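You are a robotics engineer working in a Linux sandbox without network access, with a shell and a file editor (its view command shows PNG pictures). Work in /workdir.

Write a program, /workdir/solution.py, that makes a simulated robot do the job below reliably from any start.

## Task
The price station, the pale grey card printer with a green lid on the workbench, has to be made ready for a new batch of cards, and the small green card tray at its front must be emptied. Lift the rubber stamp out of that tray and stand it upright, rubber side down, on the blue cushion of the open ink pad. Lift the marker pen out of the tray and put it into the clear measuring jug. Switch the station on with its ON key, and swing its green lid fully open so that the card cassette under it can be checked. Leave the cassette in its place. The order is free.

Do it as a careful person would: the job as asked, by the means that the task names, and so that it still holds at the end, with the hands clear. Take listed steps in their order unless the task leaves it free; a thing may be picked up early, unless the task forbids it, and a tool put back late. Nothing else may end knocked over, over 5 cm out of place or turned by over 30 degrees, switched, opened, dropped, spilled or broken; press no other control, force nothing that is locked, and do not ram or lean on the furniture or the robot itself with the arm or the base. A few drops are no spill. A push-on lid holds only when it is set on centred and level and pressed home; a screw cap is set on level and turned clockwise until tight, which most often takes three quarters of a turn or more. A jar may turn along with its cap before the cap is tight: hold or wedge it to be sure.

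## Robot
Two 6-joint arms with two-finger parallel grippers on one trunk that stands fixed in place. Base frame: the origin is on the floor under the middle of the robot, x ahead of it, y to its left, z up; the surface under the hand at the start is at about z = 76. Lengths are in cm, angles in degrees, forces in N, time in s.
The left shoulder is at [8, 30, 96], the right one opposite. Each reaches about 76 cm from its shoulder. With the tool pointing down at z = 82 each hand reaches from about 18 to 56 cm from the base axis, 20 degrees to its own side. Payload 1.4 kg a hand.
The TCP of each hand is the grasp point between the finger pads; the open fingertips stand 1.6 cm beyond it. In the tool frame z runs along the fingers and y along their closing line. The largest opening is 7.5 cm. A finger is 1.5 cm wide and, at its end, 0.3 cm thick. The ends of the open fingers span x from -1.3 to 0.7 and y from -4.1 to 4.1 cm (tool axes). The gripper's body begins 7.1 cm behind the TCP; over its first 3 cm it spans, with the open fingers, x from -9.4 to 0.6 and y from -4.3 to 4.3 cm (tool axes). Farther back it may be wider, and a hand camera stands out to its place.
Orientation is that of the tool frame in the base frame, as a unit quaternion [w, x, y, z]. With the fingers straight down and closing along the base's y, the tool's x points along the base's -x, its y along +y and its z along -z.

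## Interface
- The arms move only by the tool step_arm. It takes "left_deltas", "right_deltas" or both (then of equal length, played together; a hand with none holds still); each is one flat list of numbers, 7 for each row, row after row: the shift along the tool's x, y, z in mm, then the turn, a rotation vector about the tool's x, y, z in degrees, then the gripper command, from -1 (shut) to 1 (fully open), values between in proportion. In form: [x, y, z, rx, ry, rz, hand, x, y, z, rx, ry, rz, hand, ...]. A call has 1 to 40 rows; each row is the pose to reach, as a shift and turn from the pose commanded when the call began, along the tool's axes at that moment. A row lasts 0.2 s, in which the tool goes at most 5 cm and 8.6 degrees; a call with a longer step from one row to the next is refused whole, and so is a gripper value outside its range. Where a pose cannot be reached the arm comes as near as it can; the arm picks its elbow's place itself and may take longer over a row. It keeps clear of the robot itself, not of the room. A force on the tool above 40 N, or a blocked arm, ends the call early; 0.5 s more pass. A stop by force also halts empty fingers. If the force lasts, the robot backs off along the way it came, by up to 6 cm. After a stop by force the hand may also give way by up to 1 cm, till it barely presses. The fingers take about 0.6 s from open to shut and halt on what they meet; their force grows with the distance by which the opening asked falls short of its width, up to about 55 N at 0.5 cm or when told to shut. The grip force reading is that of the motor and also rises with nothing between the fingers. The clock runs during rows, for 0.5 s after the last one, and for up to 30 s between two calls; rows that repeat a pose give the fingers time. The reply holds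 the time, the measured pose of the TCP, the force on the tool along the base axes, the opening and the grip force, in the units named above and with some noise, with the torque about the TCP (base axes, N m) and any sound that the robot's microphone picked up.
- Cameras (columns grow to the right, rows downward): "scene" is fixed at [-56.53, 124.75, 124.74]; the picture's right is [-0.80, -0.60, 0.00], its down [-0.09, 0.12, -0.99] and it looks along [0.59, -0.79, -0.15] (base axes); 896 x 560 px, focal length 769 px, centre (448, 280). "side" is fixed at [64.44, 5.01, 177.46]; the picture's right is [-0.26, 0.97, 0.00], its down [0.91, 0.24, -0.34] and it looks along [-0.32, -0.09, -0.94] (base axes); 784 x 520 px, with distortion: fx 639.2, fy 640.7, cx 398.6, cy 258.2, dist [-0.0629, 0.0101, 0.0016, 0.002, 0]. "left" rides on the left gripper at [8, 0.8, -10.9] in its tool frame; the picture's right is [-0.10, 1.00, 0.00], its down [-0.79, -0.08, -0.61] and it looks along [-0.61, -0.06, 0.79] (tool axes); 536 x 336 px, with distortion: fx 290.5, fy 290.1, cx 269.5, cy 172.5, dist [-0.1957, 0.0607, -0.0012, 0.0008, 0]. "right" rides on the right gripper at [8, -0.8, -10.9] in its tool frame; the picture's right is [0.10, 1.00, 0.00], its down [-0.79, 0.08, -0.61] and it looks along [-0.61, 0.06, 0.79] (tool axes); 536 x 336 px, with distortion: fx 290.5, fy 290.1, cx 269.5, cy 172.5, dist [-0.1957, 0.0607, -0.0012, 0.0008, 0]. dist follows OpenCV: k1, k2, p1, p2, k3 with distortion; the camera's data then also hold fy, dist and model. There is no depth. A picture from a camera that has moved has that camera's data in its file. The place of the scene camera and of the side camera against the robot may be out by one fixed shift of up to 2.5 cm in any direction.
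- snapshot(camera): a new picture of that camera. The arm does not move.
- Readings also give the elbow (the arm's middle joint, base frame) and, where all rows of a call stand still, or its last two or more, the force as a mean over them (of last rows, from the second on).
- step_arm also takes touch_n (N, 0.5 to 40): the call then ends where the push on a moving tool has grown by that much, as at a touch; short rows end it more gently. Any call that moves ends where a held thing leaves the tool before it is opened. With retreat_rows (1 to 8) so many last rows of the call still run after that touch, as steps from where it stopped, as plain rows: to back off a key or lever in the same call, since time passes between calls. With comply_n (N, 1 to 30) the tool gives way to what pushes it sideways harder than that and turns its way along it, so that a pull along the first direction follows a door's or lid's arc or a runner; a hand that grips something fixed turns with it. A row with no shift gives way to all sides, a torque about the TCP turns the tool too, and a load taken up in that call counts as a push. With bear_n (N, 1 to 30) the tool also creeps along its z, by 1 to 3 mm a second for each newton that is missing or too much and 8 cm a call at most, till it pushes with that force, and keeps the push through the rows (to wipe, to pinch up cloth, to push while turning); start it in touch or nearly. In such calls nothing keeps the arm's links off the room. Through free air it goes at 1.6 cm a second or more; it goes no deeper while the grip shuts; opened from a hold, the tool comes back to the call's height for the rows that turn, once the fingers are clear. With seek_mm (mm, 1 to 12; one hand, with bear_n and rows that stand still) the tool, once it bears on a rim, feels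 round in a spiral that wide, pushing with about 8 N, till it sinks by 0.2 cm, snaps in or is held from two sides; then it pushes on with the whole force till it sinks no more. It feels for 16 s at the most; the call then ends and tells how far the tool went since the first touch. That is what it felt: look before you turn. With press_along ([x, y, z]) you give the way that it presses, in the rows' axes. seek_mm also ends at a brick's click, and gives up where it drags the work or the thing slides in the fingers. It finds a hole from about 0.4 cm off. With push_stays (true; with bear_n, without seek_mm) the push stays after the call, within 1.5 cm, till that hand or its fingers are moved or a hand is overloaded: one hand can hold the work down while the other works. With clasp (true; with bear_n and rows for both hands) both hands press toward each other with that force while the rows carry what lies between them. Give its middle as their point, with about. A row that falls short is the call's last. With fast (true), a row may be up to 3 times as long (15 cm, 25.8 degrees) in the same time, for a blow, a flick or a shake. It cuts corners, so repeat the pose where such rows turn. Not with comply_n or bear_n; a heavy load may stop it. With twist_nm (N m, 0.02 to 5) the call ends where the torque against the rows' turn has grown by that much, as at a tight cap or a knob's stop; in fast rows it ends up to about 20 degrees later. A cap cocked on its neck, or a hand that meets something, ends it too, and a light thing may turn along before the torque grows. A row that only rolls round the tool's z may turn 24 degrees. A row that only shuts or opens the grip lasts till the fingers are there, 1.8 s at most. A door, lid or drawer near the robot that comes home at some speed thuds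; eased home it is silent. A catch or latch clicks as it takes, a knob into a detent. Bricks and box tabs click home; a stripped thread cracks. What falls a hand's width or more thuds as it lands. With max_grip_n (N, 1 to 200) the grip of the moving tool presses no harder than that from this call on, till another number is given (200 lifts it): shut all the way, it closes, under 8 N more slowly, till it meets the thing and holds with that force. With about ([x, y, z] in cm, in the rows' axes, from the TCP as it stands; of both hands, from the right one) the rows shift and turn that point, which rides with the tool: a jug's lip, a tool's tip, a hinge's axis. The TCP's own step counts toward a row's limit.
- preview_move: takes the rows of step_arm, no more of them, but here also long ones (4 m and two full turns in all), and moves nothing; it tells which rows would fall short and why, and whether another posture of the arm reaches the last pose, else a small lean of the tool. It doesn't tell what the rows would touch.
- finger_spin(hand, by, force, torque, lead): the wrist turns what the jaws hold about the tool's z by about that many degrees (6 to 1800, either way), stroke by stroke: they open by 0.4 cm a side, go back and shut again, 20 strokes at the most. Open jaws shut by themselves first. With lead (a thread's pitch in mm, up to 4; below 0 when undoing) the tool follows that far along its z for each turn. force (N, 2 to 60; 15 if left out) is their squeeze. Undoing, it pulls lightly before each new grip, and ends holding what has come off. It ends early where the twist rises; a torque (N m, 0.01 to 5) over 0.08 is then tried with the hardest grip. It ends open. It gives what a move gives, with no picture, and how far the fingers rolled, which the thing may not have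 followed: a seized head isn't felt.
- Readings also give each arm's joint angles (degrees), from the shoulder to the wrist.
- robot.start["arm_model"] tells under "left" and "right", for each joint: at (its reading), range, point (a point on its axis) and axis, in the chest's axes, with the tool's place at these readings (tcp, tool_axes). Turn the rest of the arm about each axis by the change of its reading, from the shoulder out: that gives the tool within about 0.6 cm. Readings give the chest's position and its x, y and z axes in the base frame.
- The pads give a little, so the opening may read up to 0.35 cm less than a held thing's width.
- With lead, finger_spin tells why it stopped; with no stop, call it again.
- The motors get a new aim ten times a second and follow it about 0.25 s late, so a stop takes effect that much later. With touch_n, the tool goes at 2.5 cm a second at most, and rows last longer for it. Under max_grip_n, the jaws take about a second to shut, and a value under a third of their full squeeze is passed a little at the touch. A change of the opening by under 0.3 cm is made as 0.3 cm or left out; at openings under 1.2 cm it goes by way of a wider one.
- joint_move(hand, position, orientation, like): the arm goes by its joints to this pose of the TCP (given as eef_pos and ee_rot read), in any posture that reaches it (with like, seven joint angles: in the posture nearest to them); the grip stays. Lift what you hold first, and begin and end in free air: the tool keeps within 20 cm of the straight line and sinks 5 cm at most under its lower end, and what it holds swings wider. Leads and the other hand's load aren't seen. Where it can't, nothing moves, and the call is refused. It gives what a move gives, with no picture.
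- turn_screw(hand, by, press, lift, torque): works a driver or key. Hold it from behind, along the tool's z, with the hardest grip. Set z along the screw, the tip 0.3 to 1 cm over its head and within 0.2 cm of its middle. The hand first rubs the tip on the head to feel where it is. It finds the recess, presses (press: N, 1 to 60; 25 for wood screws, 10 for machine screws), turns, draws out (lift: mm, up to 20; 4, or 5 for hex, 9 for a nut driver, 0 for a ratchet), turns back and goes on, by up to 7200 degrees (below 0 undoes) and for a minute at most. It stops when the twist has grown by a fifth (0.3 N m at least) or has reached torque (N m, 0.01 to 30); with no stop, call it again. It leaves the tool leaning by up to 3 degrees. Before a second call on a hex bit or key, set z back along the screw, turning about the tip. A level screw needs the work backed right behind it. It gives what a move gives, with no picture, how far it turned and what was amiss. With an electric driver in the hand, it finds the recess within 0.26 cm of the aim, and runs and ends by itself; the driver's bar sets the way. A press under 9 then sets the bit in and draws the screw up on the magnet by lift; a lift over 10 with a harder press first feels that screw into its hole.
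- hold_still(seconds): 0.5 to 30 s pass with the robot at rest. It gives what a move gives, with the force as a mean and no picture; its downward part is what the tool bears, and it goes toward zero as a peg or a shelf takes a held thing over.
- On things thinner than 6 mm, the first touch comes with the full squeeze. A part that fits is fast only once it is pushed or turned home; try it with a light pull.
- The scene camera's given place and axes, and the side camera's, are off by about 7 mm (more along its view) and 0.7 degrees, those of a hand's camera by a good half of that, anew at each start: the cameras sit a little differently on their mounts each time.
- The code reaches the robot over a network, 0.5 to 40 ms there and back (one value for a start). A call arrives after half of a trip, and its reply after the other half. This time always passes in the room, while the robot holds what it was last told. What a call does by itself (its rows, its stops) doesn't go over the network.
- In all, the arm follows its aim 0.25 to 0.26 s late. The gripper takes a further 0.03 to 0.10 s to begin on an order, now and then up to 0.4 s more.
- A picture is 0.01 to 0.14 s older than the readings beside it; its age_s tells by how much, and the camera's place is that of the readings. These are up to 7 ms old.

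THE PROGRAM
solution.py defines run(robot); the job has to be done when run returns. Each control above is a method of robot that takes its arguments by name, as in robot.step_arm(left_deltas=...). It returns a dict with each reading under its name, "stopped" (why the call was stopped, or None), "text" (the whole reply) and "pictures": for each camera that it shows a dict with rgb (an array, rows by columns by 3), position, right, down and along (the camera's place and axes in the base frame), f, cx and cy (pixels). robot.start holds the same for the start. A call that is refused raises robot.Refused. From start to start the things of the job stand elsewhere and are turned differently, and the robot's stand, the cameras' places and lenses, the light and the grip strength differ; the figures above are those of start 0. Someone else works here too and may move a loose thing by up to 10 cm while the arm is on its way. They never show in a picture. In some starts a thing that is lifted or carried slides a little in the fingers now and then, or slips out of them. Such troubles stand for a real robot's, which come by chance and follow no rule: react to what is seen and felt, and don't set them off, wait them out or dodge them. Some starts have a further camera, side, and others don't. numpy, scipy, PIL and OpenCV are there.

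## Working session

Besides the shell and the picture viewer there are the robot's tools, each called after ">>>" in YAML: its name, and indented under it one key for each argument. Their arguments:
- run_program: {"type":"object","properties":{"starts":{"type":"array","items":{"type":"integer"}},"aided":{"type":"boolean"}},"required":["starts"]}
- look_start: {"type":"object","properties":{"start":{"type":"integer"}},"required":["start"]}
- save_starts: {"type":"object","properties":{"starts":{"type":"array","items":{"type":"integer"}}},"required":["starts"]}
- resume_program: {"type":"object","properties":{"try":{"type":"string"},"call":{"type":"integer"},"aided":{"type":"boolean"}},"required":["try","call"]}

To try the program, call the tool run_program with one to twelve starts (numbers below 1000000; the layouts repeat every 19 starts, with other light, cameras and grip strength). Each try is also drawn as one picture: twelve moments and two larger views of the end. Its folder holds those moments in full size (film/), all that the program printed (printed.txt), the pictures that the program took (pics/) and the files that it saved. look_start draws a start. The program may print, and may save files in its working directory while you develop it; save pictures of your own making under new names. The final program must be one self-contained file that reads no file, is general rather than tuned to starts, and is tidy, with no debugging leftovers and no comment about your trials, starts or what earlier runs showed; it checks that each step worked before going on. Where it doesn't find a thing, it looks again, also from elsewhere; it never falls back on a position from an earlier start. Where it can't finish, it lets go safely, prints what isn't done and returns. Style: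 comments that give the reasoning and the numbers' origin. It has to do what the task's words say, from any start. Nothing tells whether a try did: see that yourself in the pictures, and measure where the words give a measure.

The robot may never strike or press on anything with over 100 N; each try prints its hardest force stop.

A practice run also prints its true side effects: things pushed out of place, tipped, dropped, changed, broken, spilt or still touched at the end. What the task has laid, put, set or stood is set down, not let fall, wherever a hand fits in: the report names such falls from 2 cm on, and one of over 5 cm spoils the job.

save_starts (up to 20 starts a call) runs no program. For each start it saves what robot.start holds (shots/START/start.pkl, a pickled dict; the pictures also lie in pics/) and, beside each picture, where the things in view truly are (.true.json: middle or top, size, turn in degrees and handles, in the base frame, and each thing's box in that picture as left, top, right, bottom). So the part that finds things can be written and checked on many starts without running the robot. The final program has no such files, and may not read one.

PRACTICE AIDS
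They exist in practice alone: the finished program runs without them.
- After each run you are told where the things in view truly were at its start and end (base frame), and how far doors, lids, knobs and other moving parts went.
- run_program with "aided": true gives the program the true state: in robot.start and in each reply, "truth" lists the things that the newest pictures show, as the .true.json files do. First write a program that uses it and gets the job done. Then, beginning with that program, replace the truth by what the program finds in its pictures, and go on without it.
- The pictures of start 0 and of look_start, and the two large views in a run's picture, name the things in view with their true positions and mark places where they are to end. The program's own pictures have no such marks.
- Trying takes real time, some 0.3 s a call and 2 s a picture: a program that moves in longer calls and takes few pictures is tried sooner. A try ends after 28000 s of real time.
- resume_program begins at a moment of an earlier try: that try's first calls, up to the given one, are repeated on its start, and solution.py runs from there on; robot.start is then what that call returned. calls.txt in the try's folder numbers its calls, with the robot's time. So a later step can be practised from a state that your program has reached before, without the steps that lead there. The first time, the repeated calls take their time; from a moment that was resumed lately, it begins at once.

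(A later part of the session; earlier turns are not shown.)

```bash
cd /workdir; ls; cat build.sh; wc -l src/*.py
```

```text
__pycache__
build.sh
camu.py
dev
fitfinger.py
fitst.py
fitst2.py
kin.py
lib.py
mont.py
pics
runs
shots
solution.py
src
start0
summ.py
v
vis0.py
zoom.py
#!/bin/bash
# usage: build.sh [dev-file...]  -> lib.py (final code) and solution.py (final code + dev files)
cd /workdir; cat src/*.py > lib.py; cat lib.py "$@" > solution.py; python3 -m py_compile solution.py
  119 src/10_geom.py
  188 src/20_vision.py
  170 src/25_shapes.py
  166 src/30_arm.py
  191 src/40_world.py
  137 src/50_job.py
   24 src/60_steps.py
  995 total
```

```bash
cd /workdir; cat src/10_geom.py src/20_vision.py
```

```text
"""Make the price station ready: stamp onto the ink pad, pen into the jug, ON key, lid open.

Lengths are in cm, angles in degrees, forces in N.  Everything is found with the hand cameras by
fitting a thing's known outline to a picture.  The same fits calibrate the robot at the start: the
fingers show how each camera sits on its mount, and the station shows each arm's joint errors.
"""
import copy
import itertools
from collections import namedtuple

import cv2
import numpy as np
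from scipy.optimize import least_squares
from scipy.spatial.transform import Rotation

# --------------------------------------------------------------------------------------------------
# Geometry
# --------------------------------------------------------------------------------------------------
X, Y, Z = np.eye(3)
TABLE = 76.0  # height of the workbench, from the robot's description


def rot(axis, degrees):
    """Matrix of a turn about a unit axis."""
    x, y, z = axis
    cross = np.array([[0, -z, y], [z, 0, -x], [-y, x, 0]])
    angle = np.radians(degrees)
    return np.eye(3) + np.sin(angle) * cross + (1 - np.cos(angle)) * cross @ cross


def turn(vector):
    """Matrix of a rotation vector given in degrees."""
    return cv2.Rodrigues(np.radians(np.asarray(vector, float)))[0]


def turn_of(matrix):
    """Rotation vector, in degrees, of a matrix."""
    return Rotation.from_matrix(matrix).as_rotvec(degrees=True)


def upright(matrix):
    """The true rotation nearest to axes that were given with rounded figures."""
    return Rotation.from_matrix(matrix).as_matrix()


def norm(vector):
    return np.linalg.norm(vector, axis=-1)


def bearing(vector):
    """Direction of a vector seen from above."""
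    return np.degrees(np.arctan2(vector[1], vector[0]))


def pointing(tilt, yaw=0.0, roll=0.0):
    """Tool axes: fingers down, rolled, then tilted up by `tilt` toward the direction `yaw`."""
    return rot(Z, yaw) @ rot(Y, -tilt) @ rot(Z, roll) @ np.diag([-1.0, 1.0, -1.0])


class Pose:
    """A place p and axes R.  `pose @ other` chains two poses, `pose(points)` carries points."""

    def __init__(self, p=(0, 0, 0), R=np.eye(3)):
        self.p, self.R = np.array(p, float), np.array(R, float)

    @staticmethod
    def level(x, y, z, yaw):
        return Pose((x, y, z), rot(Z, yaw))

    @staticmethod
    def pinned(point, place, R):
        """The pose with axes R that brings its own `point` to `place`."""
        return Pose(place - R @ np.asarray(point, float), R)

    def __matmul__(self, other):
        return Pose(self(other.p), self.R @ other.R)

    def __call__(self, points):
        return np.asarray(points, float) @ self.R.T + self.p

    @property
    def inverse(self):
        return Pose(-self.p @ self.R, self.R.T)

    @property
    def yaw(self):
        return bearing(self.R[:, 0])

    def moved(self, shift, rotation=(0, 0, 0)):
        """Shifted, and turned about its own origin, along the outer frame's axes."""
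        return Pose(self.p + shift, turn(rotation) @ self.R)

    def gap_to(self, other):
        """Shift and rotation vector, in the outer frame, that lead to another pose."""
        return other.p - self.p, turn_of(other.R @ self.R.T)

    def toward(self, other, share):
        shift, rotation = self.gap_to(other)
        return self.moved(share * shift, share * rotation)


def lean(pose):
    """How far a pose's z axis is from upright."""
    return np.degrees(np.arccos(np.clip(pose.R[2, 2], -1, 1)))


def box(x0, x1, y0, y1, z0, z1):
    """Corners of a box."""
    return np.array(list(itertools.product((x0, x1), (y0, y1), (z0, z1))), float)


def lathe(*profile, at=(0, 0, 0), along=Z, sides=24):
    """Points of a round body, from (distance along its axis, radius) pairs."""
    first = X if along[2] else Y
    angles = np.linspace(0, 2 * np.pi, sides, endpoint=False)[:, None]
    circle = np.cos(angles) * first + np.sin(angles) * np.cross(along, first)
    return np.vstack([at + height * along + radius * circle for height, radius in profile])




# --------------------------------------------------------------------------------------------------
# Seeing: outlines of known shapes are fitted to the edges in a picture
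# --------------------------------------------------------------------------------------------------
# A shade weighs the relative changes of red, green and blue.  A step in it across an outline then
# does not depend on the exposure or on the colour cast.
DARK = (-0.3, -0.5, -0.2)
WHITE = (0.0, 0.0, 1.0)  # wood, green plastic and red all reflect little blue
RED = (1.0, -1.0, 0.0)
WARM = (1.0, 0.0, -1.0)
COOL = (-1.0, 0.0, 1.0)
BLUE = (-0.5, 0.0, 1.0)  # sets blue off from black as well as from wood

# A thing is a list of convex parts, each with the shade in which it exceeds its surroundings and
# the least step in that shade that counts as its edge.
Part = namedtuple("Part", "points shade step")
Outline = namedtuple("Outline", "points tangents weights steps")
Fit = namedtuple("Fit", "pose share length")  # how much of the visible outline was found, and how many cm
SPACING = 0.3  # between the points of an outline


class View:
    """A picture with the pose of its camera (x to the right, y down, z along the view)."""

    def __init__(self, picture, camera, bench=1.0):
        self.camera = camera
        self.focal = np.array([picture["f"], picture.get("fy", picture["f"])])
        self.centre = np.array([picture["cx"], picture["cy"]])
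        self.dist = np.array(picture.get("dist", [0.0] * 5), float)
        rgb = cv2.GaussianBlur(picture["rgb"].astype(np.float32), (0, 0), 0.7)
        # The added tenth of the mean keeps the grain of black areas from turning into colour.
        self.rgb = ((rgb + 0.1 * rgb.mean() + 1) / bench).astype(np.float32)
        self.clear = np.ones(rgb.shape[:2], np.uint8)

    def project(self, points):
        """Pixels of points, by OpenCV's lens model, which only holds near the picture."""
        local = self.camera.inverse(points)
        x, y = np.moveaxis(np.clip(local[..., :2] / np.maximum(local[..., 2:], 1), -1.5, 1.5), -1, 0)
        k1, k2, p1, p2, k3 = self.dist
        r = x * x + y * y
        gain = 1 + r * (k1 + r * (k2 + r * k3))
        bent = (x * gain + 2 * p1 * x * y + p2 * (r + 2 * x * x), y * gain + p1 * (r + 2 * y * y) + 2 * p2 * x * y)
        return np.stack(bent, -1) * self.focal + self.centre

    def onto(self, pixel, height):
        """Where a pixel's ray meets a level plane, or None if it does not point down to it."""
        flat = cv2.undistortPoints(((pixel - self.centre) / self.focal)[None, None], np.eye(3), self.dist)
        ray = self.camera.R @ np.append(flat, 1)
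        return self.camera.p + ray * (height - self.camera.p[2]) / ray[2] if ray[2] < -0.2 else None

    def hide(self, points, margin=4):
        """Leave out what lies behind a convex body, and `margin` pixels round it."""
        hull = cv2.convexHull(self.project(points).round().astype(np.int32))
        cv2.fillConvexPoly(self.clear, hull, 0)
        cv2.polylines(self.clear, [hull], True, 0, 2 * margin)

    def only(self, mask):
        """A copy that leaves out all but the inside of a mask."""
        other = copy.copy(self)
        other.clear = self.clear & cv2.erode(mask.astype(np.uint8), np.ones((5, 5)))
        return other

    def shows(self, points):
        u, v = np.moveaxis(self.project(points).round().astype(int), -1, 0)
        rows, columns = self.clear.shape
        inside = (u > 2) & (u < columns - 3) & (v > 2) & (v < rows - 3) & (self.camera.inverse(points)[..., 2] > 3)
        return inside & (self.clear[v.clip(0, rows - 1), u.clip(0, columns - 1)] > 0)

    def colours(self, pixels):
        """Colours at a two-dimensional array of pixels."""
        return cv2.remap(self.rgb, pixels.astype(np.float32), None, cv2.INTER_LINEAR, borderMode=cv2.BORDER_REPLICATE)

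    def blobs(self, test):
        """Middles of the largest patches whose log colours pass test(red, green, blue)."""
        mask = cv2.morphologyEx(test(*cv2.split(np.log(self.rgb))) * self.clear, cv2.MORPH_OPEN, np.ones((2, 2)))
        mask = cv2.morphologyEx(mask, cv2.MORPH_CLOSE, np.ones((5, 5)))
        _, _, stats, middles = cv2.connectedComponentsWithStats(mask)
        areas = stats[1:, cv2.CC_STAT_AREA]
        return [middles[1 + i] for i in np.argsort(-areas)[:12] if areas[i] >= 30]

    def outline(self, parts, pose, spacing=SPACING):
        """Points every `spacing` cm along the parts' outlines, less those that another part covers."""
        def flat(points):
            local = self.camera.inverse(pose(points))
            return local[:, :2] / np.maximum(local[:, 2:], 1)

        rings = [part.points[cv2.convexHull(flat(part.points).astype(np.float32), returnPoints=False).ravel()]
                 for part in parts]
        polygons = [flat(ring) for ring in rings]
        ranges = [norm(pose(part.points.mean(0)) - self.camera.p) for part in parts]
        pieces = []
        for i, (part, ring) in enumerate(zip(parts, rings)):
            sides = np.roll(ring, -1, 0) - ring
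            lengths = norm(sides) + 1e-9
            ends = np.cumsum(lengths)
            along = np.arange(spacing / 2, ends[-1], spacing)
            side = np.searchsorted(ends, along)
            tangents = sides[side] / lengths[side, None]
            points = ring[side] + tangents * (along - ends[side] + lengths[side])[:, None]
            spots, keep = flat(points), np.ones(len(points), bool)
            for j, polygon in enumerate(polygons):
                if j != i and (ranges[j] < ranges[i] or parts[j].shade == part.shade):
                    way, to_spot = np.roll(polygon, -1, 0) - polygon, spots[:, None] - polygon
                    keep &= (way[:, 0] * to_spot[..., 1] - way[:, 1] * to_spot[..., 0]).min(1) < 0
            count = keep.sum()
            pieces.append((points[keep], tangents[keep], np.tile(part.shade, (count, 1)), np.full(count, part.step)))
        return Outline(*map(np.concatenate, zip(*pieces)))

    def inward(self, outline, pose):
        """The outline's pixels, and unit vectors from them into the part."""
        pixels = self.project(pose(outline.points))
        way = self.project(pose(outline.points + 0.01 * outline.tangents)) - pixels
        return pixels, way[:, ::-1] * (-1, 1) / (norm(way)[:, None] + 1e-9)

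    def edges(self, parts, pose, reach):
        """The best edge within `reach` pixels across each visible outline point.

        Gives the points, the edges' pixels, the normals and whether an edge was there at all.
        """
        outline = self.outline(parts, pose)
        outline = Outline(*(field[self.shows(pose(outline.points))] for field in outline))
        pixels, normals = self.inward(outline, pose)
        if not len(pixels):
            return outline.points, pixels, normals, np.zeros(0, bool)
        offsets = np.arange(-reach - 2, reach + 2.1, 0.5)
        line = pixels[:, None] + offsets[:, None] * normals[:, None]
        beside = normals[:, None, ::-1] * (1, -1)
        colours = sum(self.colours(line + k * beside) for k in (-1, 0, 1)) / 3
        profile = np.einsum("nkc,nc->nk", colours, outline.weights / colours.mean(1))
        rise = profile[:, 6:] - profile[:, :-6]  # over 3 pixels, about the width of the blur
        before, here, after = rise[:, :-2], rise[:, 1:-1], rise[:, 2:]
        offsets = offsets[4:-4]
        peak = (here >= before) & (here > after) & (here > outline.steps[:, None])
        best = (peak * here * np.exp(-0.5 * (offsets / reach) ** 2)).argmax(1)
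        pick = np.arange(len(best)), best
        fine = 0.25 * (before - after)[pick] / np.minimum((before - 2 * here + after)[pick], -1e-6)
        return outline.points, pixels + (offsets[best] + fine.clip(-0.5, 0.5))[:, None] * normals, normals, peak[pick]

    def contrast(self, parts, pose, shifts, depth):
        """For each shift of a thing: how well the shades `depth` cm inside and outside of it agree."""
        outline = self.outline(parts, pose, spacing=0.7)
        points = pose(outline.points) + shifts[:, None]
        across = self.inward(outline, pose)[1] * depth * self.focal[0] / norm(pose.p - self.camera.p)
        pixels, shown = self.project(points), self.shows(points)
        ratios = self.colours(pixels + across) / self.colours(pixels - across)
        rise = np.einsum("snc,nc->sn", np.log(ratios), outline.weights)
        return ((rise / (2 * outline.steps)).clip(-1, 1) * shown).mean(1)


def fit(view, parts, guess, slack, reach=10, pivot=None):
    """Pull a thing's outline onto the edges of a picture, searching ever less far.

    `slack` is how far the guess may be off: cm along x, y, z and degrees about them.  These are the
    axes of `pivot`, or else the base's axes at the thing's origin.
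    """
    def placed(change):
        return pivot @ Pose(change[:3], turn(change[3:])) @ pivot.inverse @ guess

    pivot = pivot or Pose(guess.p)
    change, stiffness = np.zeros(6), np.diag(1 / np.square(slack))
    for reach in np.geomspace(reach, 2, 9).round():
        points, pixels, normals, there = view.edges(parts, placed(change), reach)

        def misses(change):
            return ((view.project(placed(change)(points)) - pixels) * normals).sum(1)[there]

        miss, width = misses(change), max(0.6, reach / 4)
        slopes = np.stack([(misses(change + 0.01 * unit) - miss) / 0.01 for unit in np.eye(6)], 1)
        step = np.zeros(6)
        for _ in range(6):  # Cauchy weights, so that other things' edges do not pull
            weighted = slopes.T / (width ** 2 + (miss + slopes @ step) ** 2) / 4
            step = -np.linalg.solve(weighted @ slopes + stiffness, weighted @ miss + stiffness @ change)
        change = change + step
    hits = (abs(misses(change)) < 1.2).sum()
    return Fit(placed(change), hits / max(len(points), 1), SPACING * hits)


def search(view, parts, guesses, slack, spread=0.7, depth=0.5):
    """Fit the most promising of many guesses, each tried up to `spread` cm to all sides."""
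    line = np.arange(-spread, spread + 0.01, 1.4 * depth)
    shifts = np.array(list(itertools.product(line, line, [0])))
    ranked = []
    for guess in guesses:
        scores = view.contrast(parts, guess, shifts, depth)
        ranked.append((scores.max(), guess.moved(shifts[scores.argmax()])))
    ranked.sort(key=lambda entry: -entry[0])
    return [fit(view, parts, guess, slack) for _, guess in ranked[:6]]
```

```bash
cd /workdir; cat src/25_shapes.py src/30_arm.py
```

```text
# --------------------------------------------------------------------------------------------------
# Shapes, as measured on the things themselves
# --------------------------------------------------------------------------------------------------
def finger(side, opening):
    """A finger's corners in the tool's frame, as four cross-sections from tip to root; side is +1 or -1."""
    sections = [(1.6, -0.5, 0.28), (-1.09, -2.54, 0.76), (-3.5, -4.37, 1.76), (-5.5, -5.9, 2.6)]  # z, back, thickness
    corners = np.array([[(back, 0, z), (0.65, 0, z), (0.65, thickness, z)] for z, back, thickness in sections])
    return (corners + Y * opening / 2) * (1, side, 1)


def fingertip(tilt):
    """The lowest corner of the fingertips of a hand tilted by so much."""
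    return np.array([0.65 if tilt >= 0 else -0.5, 0, 1.6])


# The station's origin is on the bench under the middle between its keys; x runs to its back.
STATION = [
    Part(box(-1.75, 1.2, 0.15, 4.27, 12.68, 12.68), DARK, 0.1),  # green ON label
    Part(box(-1.75, 1.2, -4.27, -0.15, 12.68, 12.68), DARK, 0.1),  # red PRINT label
    Part(lathe((12.65, 1.3), at=(0, 6, 0)), DARK, 0.1),  # ON key
    Part(lathe((12.65, 1.3), at=(0, -6, 0)), DARK, 0.1),  # PRINT key
    Part(box(2.88, 11.5, -6.9, 6.9, 13.45, 13.85), DARK, 0.1),  # lid
    Part(box(12.53, 12.53, -7.12, 7.12, 14.27, 17.96), DARK, 0.1),  # display
    Part(box(-9.54, -2.2, -6.13, 6.13, 2.08, 3.07), DARK, 0.1),  # tray
]
ON_LABEL = (-0.3, 2.2, 12.68)
TRAY_FLOOR = 2.4


class Thing:
    """A loose thing: how it looks, how it may rest, and how much room it takes."""
    name = ""
    parts = []
    rests = []  # poses in which it can lie on a plane at height 0
    spot = (0, 0, 0)  # the point behind the middle of its coloured patch
    turns = ()  # the turns about the vertical that are worth trying
    slack = (1, 1, 0.3, 1, 1, 8)
    share, length = 0.65, 14  # a sighting needs this share of the visible outline, and so many cm of it
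    distance = 26  # from which a camera sees it well

    @property
    def points(self):
        return np.vstack([part.points for part in self.parts])

    @property
    def corners(self):
        """A few points that span it, for the question of where it has room."""
        low, high = self.points.min(0), self.points.max(0)
        return np.array(list(itertools.product(*np.linspace(low, high, 3).T)))

    def search(self, view, ground):
        """Fits at the view's patches of the thing's colour; ground(place) is the height that bears it there."""
        guesses = []
        for pixel, rest, height in itertools.product(view.blobs(self.colour), self.rests, (0, Pad.top, TRAY_FLOOR)):
            place = view.onto(pixel, TABLE + height + rest(self.spot)[2])
            if place is not None and ground(place) == height:
                guesses += [Pose.pinned(self.spot, place, rot(Z, yaw) @ rest.R) for yaw in self.turns]
        return search(view, self.parts, guesses, self.slack)

    def telling(self, view):
        """The part of a view in which the thing's outline can be told."""
        return view

    def believes(self, seen):
        return seen.share >= self.share and seen.length >= self.length


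class Pen(Thing):
    """Its origin is its middle; x runs to its cap."""
    name = "marker pen"
    radius, end = 0.85, 6.75
    opening = 4.5
    parts = [Part(lathe((2.0, 0.92), (end, 0.75), along=X), RED, 0.25),  # cap
             Part(lathe((-6.0, 0.84), (1.85, 0.84), along=X), WHITE, 0.1),  # barrel
             Part(lathe((-end, 0.81), (-6.0, 0.81), along=X), RED, 0.25)]  # end plug
    rests, spot, turns = [Pose(radius * Z)], (4.3, 0, 0), range(0, 360, 6)

    @staticmethod
    def colour(red, green, blue):
        return (red - green > 0.55) & (blue - green > -0.1)

    def obstacles(self, pose):
        return [block(pose, -self.end, self.end, -1, 1, -1, 1)]

    def grips(self, pose):
        """Across the barrel, with the lower corner of the fingertips 0.7 cm under its axis.

        Only a hand that holds one end, and leans toward the other, can stand it on the jug's floor.
        """
        stances = [(5.0, -33, 0), (5.0, -26, 0.1), (-3.0, 20, 0.05), (-3.0, 35, 0.1), (0, 15, 0), (0, 0, 0), (3.0, 10, 0.1)]
        return [(Pose.pinned(fingertip(tilt), (facing * along, 0, -0.7), pointing(tilt, 90 - 90 * facing)), cost)
                for facing in (1, -1) for along, tilt, cost in stances]


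class Stamp(Thing):
    """Its origin is the middle of its rubber; x runs along its block and z up its handle."""
    name = "rubber stamp"
    knob = 6.22
    opening = 6.5
    parts = [Part(np.vstack([box(-3.15, 3.15, -1.15, 1.15, 0.45, 1.65), box(-2.85, 2.85, -1.45, 1.45, 0.45, 1.65)]), WARM, 0.08),
             Part(lathe((1.65, 1.1), (3.5, 0.62)), WARM, 0.08),  # the neck, which narrows and widens again
             Part(lathe((3.5, 0.62), (5.6, 1.38)), WARM, 0.08),
             Part(lathe(*zip(knob + 1.53 * np.sin(np.linspace(-1.5, 1.5, 13)), 1.55 * np.cos(np.linspace(-1.5, 1.5, 13)))), WARM, 0.08)]
    rests, spot, turns = [Pose(), Pose(1.5 * Z, rot(X, 90))], (0, 0, 3.3), range(0, 360, 15)

    @staticmethod
    def colour(red, green, blue):
        return (red - blue > 0.2) & (red - green < 0.45) & (red - green > 0.06) & (red - blue < 0.9)

    def obstacles(self, pose):
        return [block(pose, -3.2, 3.2, -1.6, 1.6, 0, 2), block(pose, -1.5, 1.5, -1.5, 1.5, 0, 7.8)]

    def grips(self, pose):
        """By the knob: from any side if it stands, and across the handle, clear of the bench, if it lies."""
        if lean(pose) < 45:
            return [(Pose.pinned((-0.5, 0, 0.1), self.knob * Z, pointing(tilt, yaw)), abs(tilt - 22) / 200)
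                    for tilt in (8, 20, 32, 44) for yaw in range(0, 360, 12)]
        knob, handle = pose(self.knob * Z), bearing(pose.R[:, 2])
        return [(pose.inverse @ Pose.pinned(fingertip(tilt), knob - 1.2 * Z, pointing(tilt, handle + yaw)), 0)
                for tilt in (-32, -22, 0, 20, 35) for yaw in (0, 180)]


class Pad(Thing):
    """Its origin is the middle of its cushion's top; x runs along the cushion."""
    name = "ink pad"
    top = 1.4
    parts = [Part(box(-4.95, 4.95, -3.08, 3.08, 0, 0), BLUE, 0.3)]
    rests, turns = [Pose(top * Z)], range(0, 180, 10)
    slack = (1, 1, 0.2, 0.5, 0.5, 8)

    @staticmethod
    def colour(red, green, blue):
        return (blue - red > 0.7) & (blue - green > 0.4)

    def search(self, view, ground):
        return super().search(view, lambda place: None if ground(place) is None else 0)

    def obstacles(self, pose):
        return [block(pose, -5.6, 5.6, -3.7, 3.7, -self.top, 0.2)]


class Jug(Thing):
    """Its origin is on the bench under its axis.  Its wall is milky, so paler than the wood behind."""
    name = "measuring jug"
    height, floor = 14.5, 0.7
    parts = [Part(lathe((0, 5.0), (height, 6.0), sides=36), COOL, 0.04)]
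    slack = (1.5, 1.5, 0.1, 0.3, 0.3, 0.1)
    share, length = 0.55, 20
    spot, distance = (0, 0, 5), 34

    def telling(self, view):
        """Only wood shows it: leave out what is far from the wood's colour or brightness."""
        red, green, blue = cv2.split(cv2.blur(np.log(view.rgb), (3, 3)))
        plain = (blue - red > -0.2) & (blue - red < 0.45) & (abs(red + blue - 2 * green) < 0.2)
        light = green - np.median(green[(abs(blue - red) < 0.1) & (view.clear > 0)])
        return view.only(plain & (abs(light) < 0.5))

    def search(self, view, ground):
        """It has no colour of its own, so every place within reach is tried."""
        places = [np.array([x, y, TABLE]) for x in range(24, 81, 7) for y in range(-25, 60, 7)]
        guesses = [Pose(place) for place in places if view.shows(place + Z) and ground(place) is not None]
        return search(view, self.parts, guesses, self.slack, spread=3.5)

    def obstacles(self, pose):
        return [tube(pose.p, 5.2, 6.3, TABLE + self.height)]


PEN, STAMP, PAD, JUG = Pen(), Stamp(), Pad(), Jug()


# --------------------------------------------------------------------------------------------------
# An arm: kinematics, calibration, motion and its camera
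# --------------------------------------------------------------------------------------------------
FULL_OPENING = 7.5
JOINTS = [0, 1, 3, 4, 5, 6]  # the third of the seven listed joints does not exist on this arm


class Chain:
    """An arm's kinematics from the robot's own model, for many postures at once."""

    def __init__(self, start, hand):
        model = start["arm_model"][hand]
        chest = Pose(start["chest position"], upright(np.transpose(start["chest axes"])))
        self.rest = np.array(model["at"])[JOINTS]
        self.low, self.high = np.array(model["range"])[JOINTS].T
        self.points = chest(model["point"])[JOINTS]
        axes = (np.array(model["axis"]) @ chest.R.T)[JOINTS]
        self.axes = axes / norm(axes)[:, None]
        self.tool = chest @ Pose(model["tcp"], upright(np.transpose(model["tool_axes"])))

    def forward(self, angles):
        """For rows of joint angles: the tool's places and axes, and the joints' points and axes."""
        R, p, points, axes = np.tile(np.eye(3), (len(angles), 1, 1)), np.zeros((len(angles), 3)), [], []
        for point, axis, angle in zip(self.points, self.axes, (angles - self.rest).T):
            points.append(R @ point + p)
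            axes.append(R @ axis)
            R = R @ rot(axis, angle[:, None, None])
            p = points[-1] - R @ point
        return R @ self.tool.p + p, R @ self.tool.R, np.stack(points, 1), np.stack(axes, 1)

    def poses(self, angles):
        return [Pose(p, R) for p, R in zip(*self.forward(np.atleast_2d(angles))[:2])]

    def solve(self, poses):
        """Joint angles for tool poses, and the degrees that they keep from the nearest limit.

        A pose out of reach gets a negative figure that grows with the miss.
        """
        places, axes = np.array([pose.p for pose in poses]), np.array([pose.R for pose in poses])
        angles = np.tile(self.rest, (len(poses), 1))
        angles[:, 0] += self.axes[0, 2] * (bearing((places - self.points[0]).T) - bearing(self.tool.p - self.points[0]))
        for _ in range(16):  # damped least squares; a radian counts as the hand's length, 20 cm
            p, R, points, ways = self.forward(angles)
            miss = np.hstack([places - p, 20 * np.radians(turn_of(axes @ R.transpose(0, 2, 1)))])
            slopes = np.concatenate([np.cross(ways, p[:, None] - points), 20 * ways], 2)
            step = np.degrees(np.linalg.solve(slopes @ slopes.transpose(0, 2, 1) + np.eye(6), slopes @ miss[..., None]))
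            step = step[..., 0] / np.maximum(1, abs(step).max(1) / 30)
            angles = (angles + step).clip(self.low, self.high)
        room = np.minimum(angles - self.low, self.high - angles)
        room[:, 2] -= 10  # a nearly straight elbow has little reach left to correct with
        return angles, np.where(norm(miss) < 0.05, room.min(1), -10 - norm(miss))


class Arm:
    """Poses here are true ones: the joints' readings plus the errors found by calibration."""

    def __init__(self, robot, hand):
        self.robot, self.hand = robot, hand
        self.chain = Chain(robot.start, hand)
        self.errors = np.zeros(6)  # true joint angles less their readings
        self.mount_error = np.zeros(3)  # true place of the camera less its given one, in the tool's frame
        self.bench = 1.0  # colour of the bench in this camera
        self.grip = 1.0  # the last gripper command
        self.load = None  # points of what is held, in the tool's frame
        self.note(robot.start)

    def note(self, reply):
        self.reply = reply
        quaternion = np.roll(reply[f"{self.hand}_ee_rot"], -1)
        self.read = Pose(reply[f"{self.hand}_eef_pos"], Rotation.from_quat(quaternion).as_matrix())
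        self.readings = np.array(reply[f"{self.hand}_joint angles"])[JOINTS]
        self.opening = reply[f"{self.hand}_gripper_width"]

    @property
    def angles(self):
        return self.readings + self.errors

    @property
    def pose(self):
        # The joint readings are rounded more coarsely than the pose, so they only give the correction.
        read, true = self.chain.poses([self.readings, self.angles])
        return self.read @ read.inverse @ true

    def follow(self, postures, opening=None, **options):
        """Run through rows of true joint angles.  Tells whether nothing stopped the arm.

        The steps are reckoned from where the tool is, and the robot adds them to where it was told
        to be.  So the lead that the soft joints need against sag and friction is carried along.
        """
        if opening is not None:
            self.grip = 2 * opening / FULL_OPENING - 1
        for first in range(0, len(postures), 40):  # a call takes 40 rows
            here = self.chain.poses(self.readings)[0] if first == 0 else poses[-1]
            poses = self.chain.poses(np.array(postures[first:first + 40]) - self.errors)
            steps = [here.inverse @ pose for pose in poses]
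            rows = [float(value) for step in steps for value in (*10 * step.p, *turn_of(step.R), self.grip)]
            self.note(self.robot.step_arm(**{f"{self.hand}_deltas": rows}, **options))
            if self.reply["stopped"]:
                return False
        return True

    def sweep(self, postures, pace=3.0):
        """Rows that lead by the joints through some postures, at most `pace` cm or twice as many degrees each."""
        rows = [self.angles]
        for posture in postures:
            fine = np.linspace(rows[-1], posture, 11)
            p, R = self.chain.forward(fine)[:2]
            longest = max(norm(np.diff(p, axis=0)).max(), norm(turn_of(R[1:] @ R[:-1].transpose(0, 2, 1))).max() / 2)
            rows += list(np.linspace(rows[-1], posture, int(10 * longest / pace) + 2)[1:])
        return rows[1:]

    def slide(self, goal, pace=1.0, **options):
        """Move the tool along a straight line."""
        here = self.pose
        shift, rotation = here.gap_to(goal)
        count = int(max(norm(shift), norm(rotation) / 3) / pace) + 1
        angles, _ = self.chain.solve([here.toward(goal, (i + 1) / count) for i in range(count)])
        return self.follow([*angles, angles[-1]], **options)

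    def settle(self, goal, within=0.15):
        """Slide to a pose and take up what friction leaves of the way."""
        for _ in range(5):
            if not self.slide(goal):
                return False
            shift, rotation = self.pose.gap_to(goal)
            if norm(shift) < within and norm(rotation) < 10 * within:
                break
        return True

    def set_opening(self, opening, **options):
        self.follow([self.angles] * 4, opening, **options)

    def view_of(self, picture, tips=0):
        """A picture as a view with the gripper left out, but for so many sections of the fingertips."""
        given = Pose(picture["position"], upright(np.transpose([picture[k] for k in ("right", "down", "along")])))
        view = View(picture, self.pose @ Pose(self.mount_error) @ self.read.inverse @ given, self.bench)
        for side in (1, -1):
            for section in range(tips, 3):
                view.hide(self.pose(finger(side, self.opening)[section:section + 2].reshape(-1, 3)))
        view.hide(self.pose(box(-9.4, 0.6, -6.5, 6.5, -6.1, -6.1)))  # the rail that the fingers run on
        return view

    def picture(self):
        self.note(self.robot.hold_still(seconds=0.5))  # the arm creeps on a little after a move
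        return self.robot.snapshot(camera=self.hand)["pictures"][self.hand]

    def view(self):
        return self.view_of(self.picture())

    def calibrate_camera(self, pictures):
        """Find the camera's place from its view of the open fingers, and the bench's colour.

        The fingers are dark and keep their place in the picture, so the brightest of several
        pictures shows them against a light ground all round.  The last picture is the present one.
        """
        view = self.view_of({**pictures[-1], "rgb": np.max([picture["rgb"] for picture in pictures], 0)}, tips=2)
        fingers = [Part(finger(side, self.opening)[section:section + 2].reshape(-1, 3), DARK, 0.1)
                   for side in (1, -1) for section in (0, 1)]
        seen = fit(view, fingers, self.pose, slack=(0.5, 0.5, 0.5, 0.01, 0.01, 0.01), reach=16)
        self.mount_error = -self.pose.inverse(seen.pose.p)
        # The top third of the picture is what lies under the hand: mostly bare bench.
        ground = self.view_of(pictures[-1]).rgb[:110, 150:-150].reshape(-1, 3)
        self.bench = np.median(ground[ground.sum(1) > np.median(ground.sum(1))], 0)
        return seen
```

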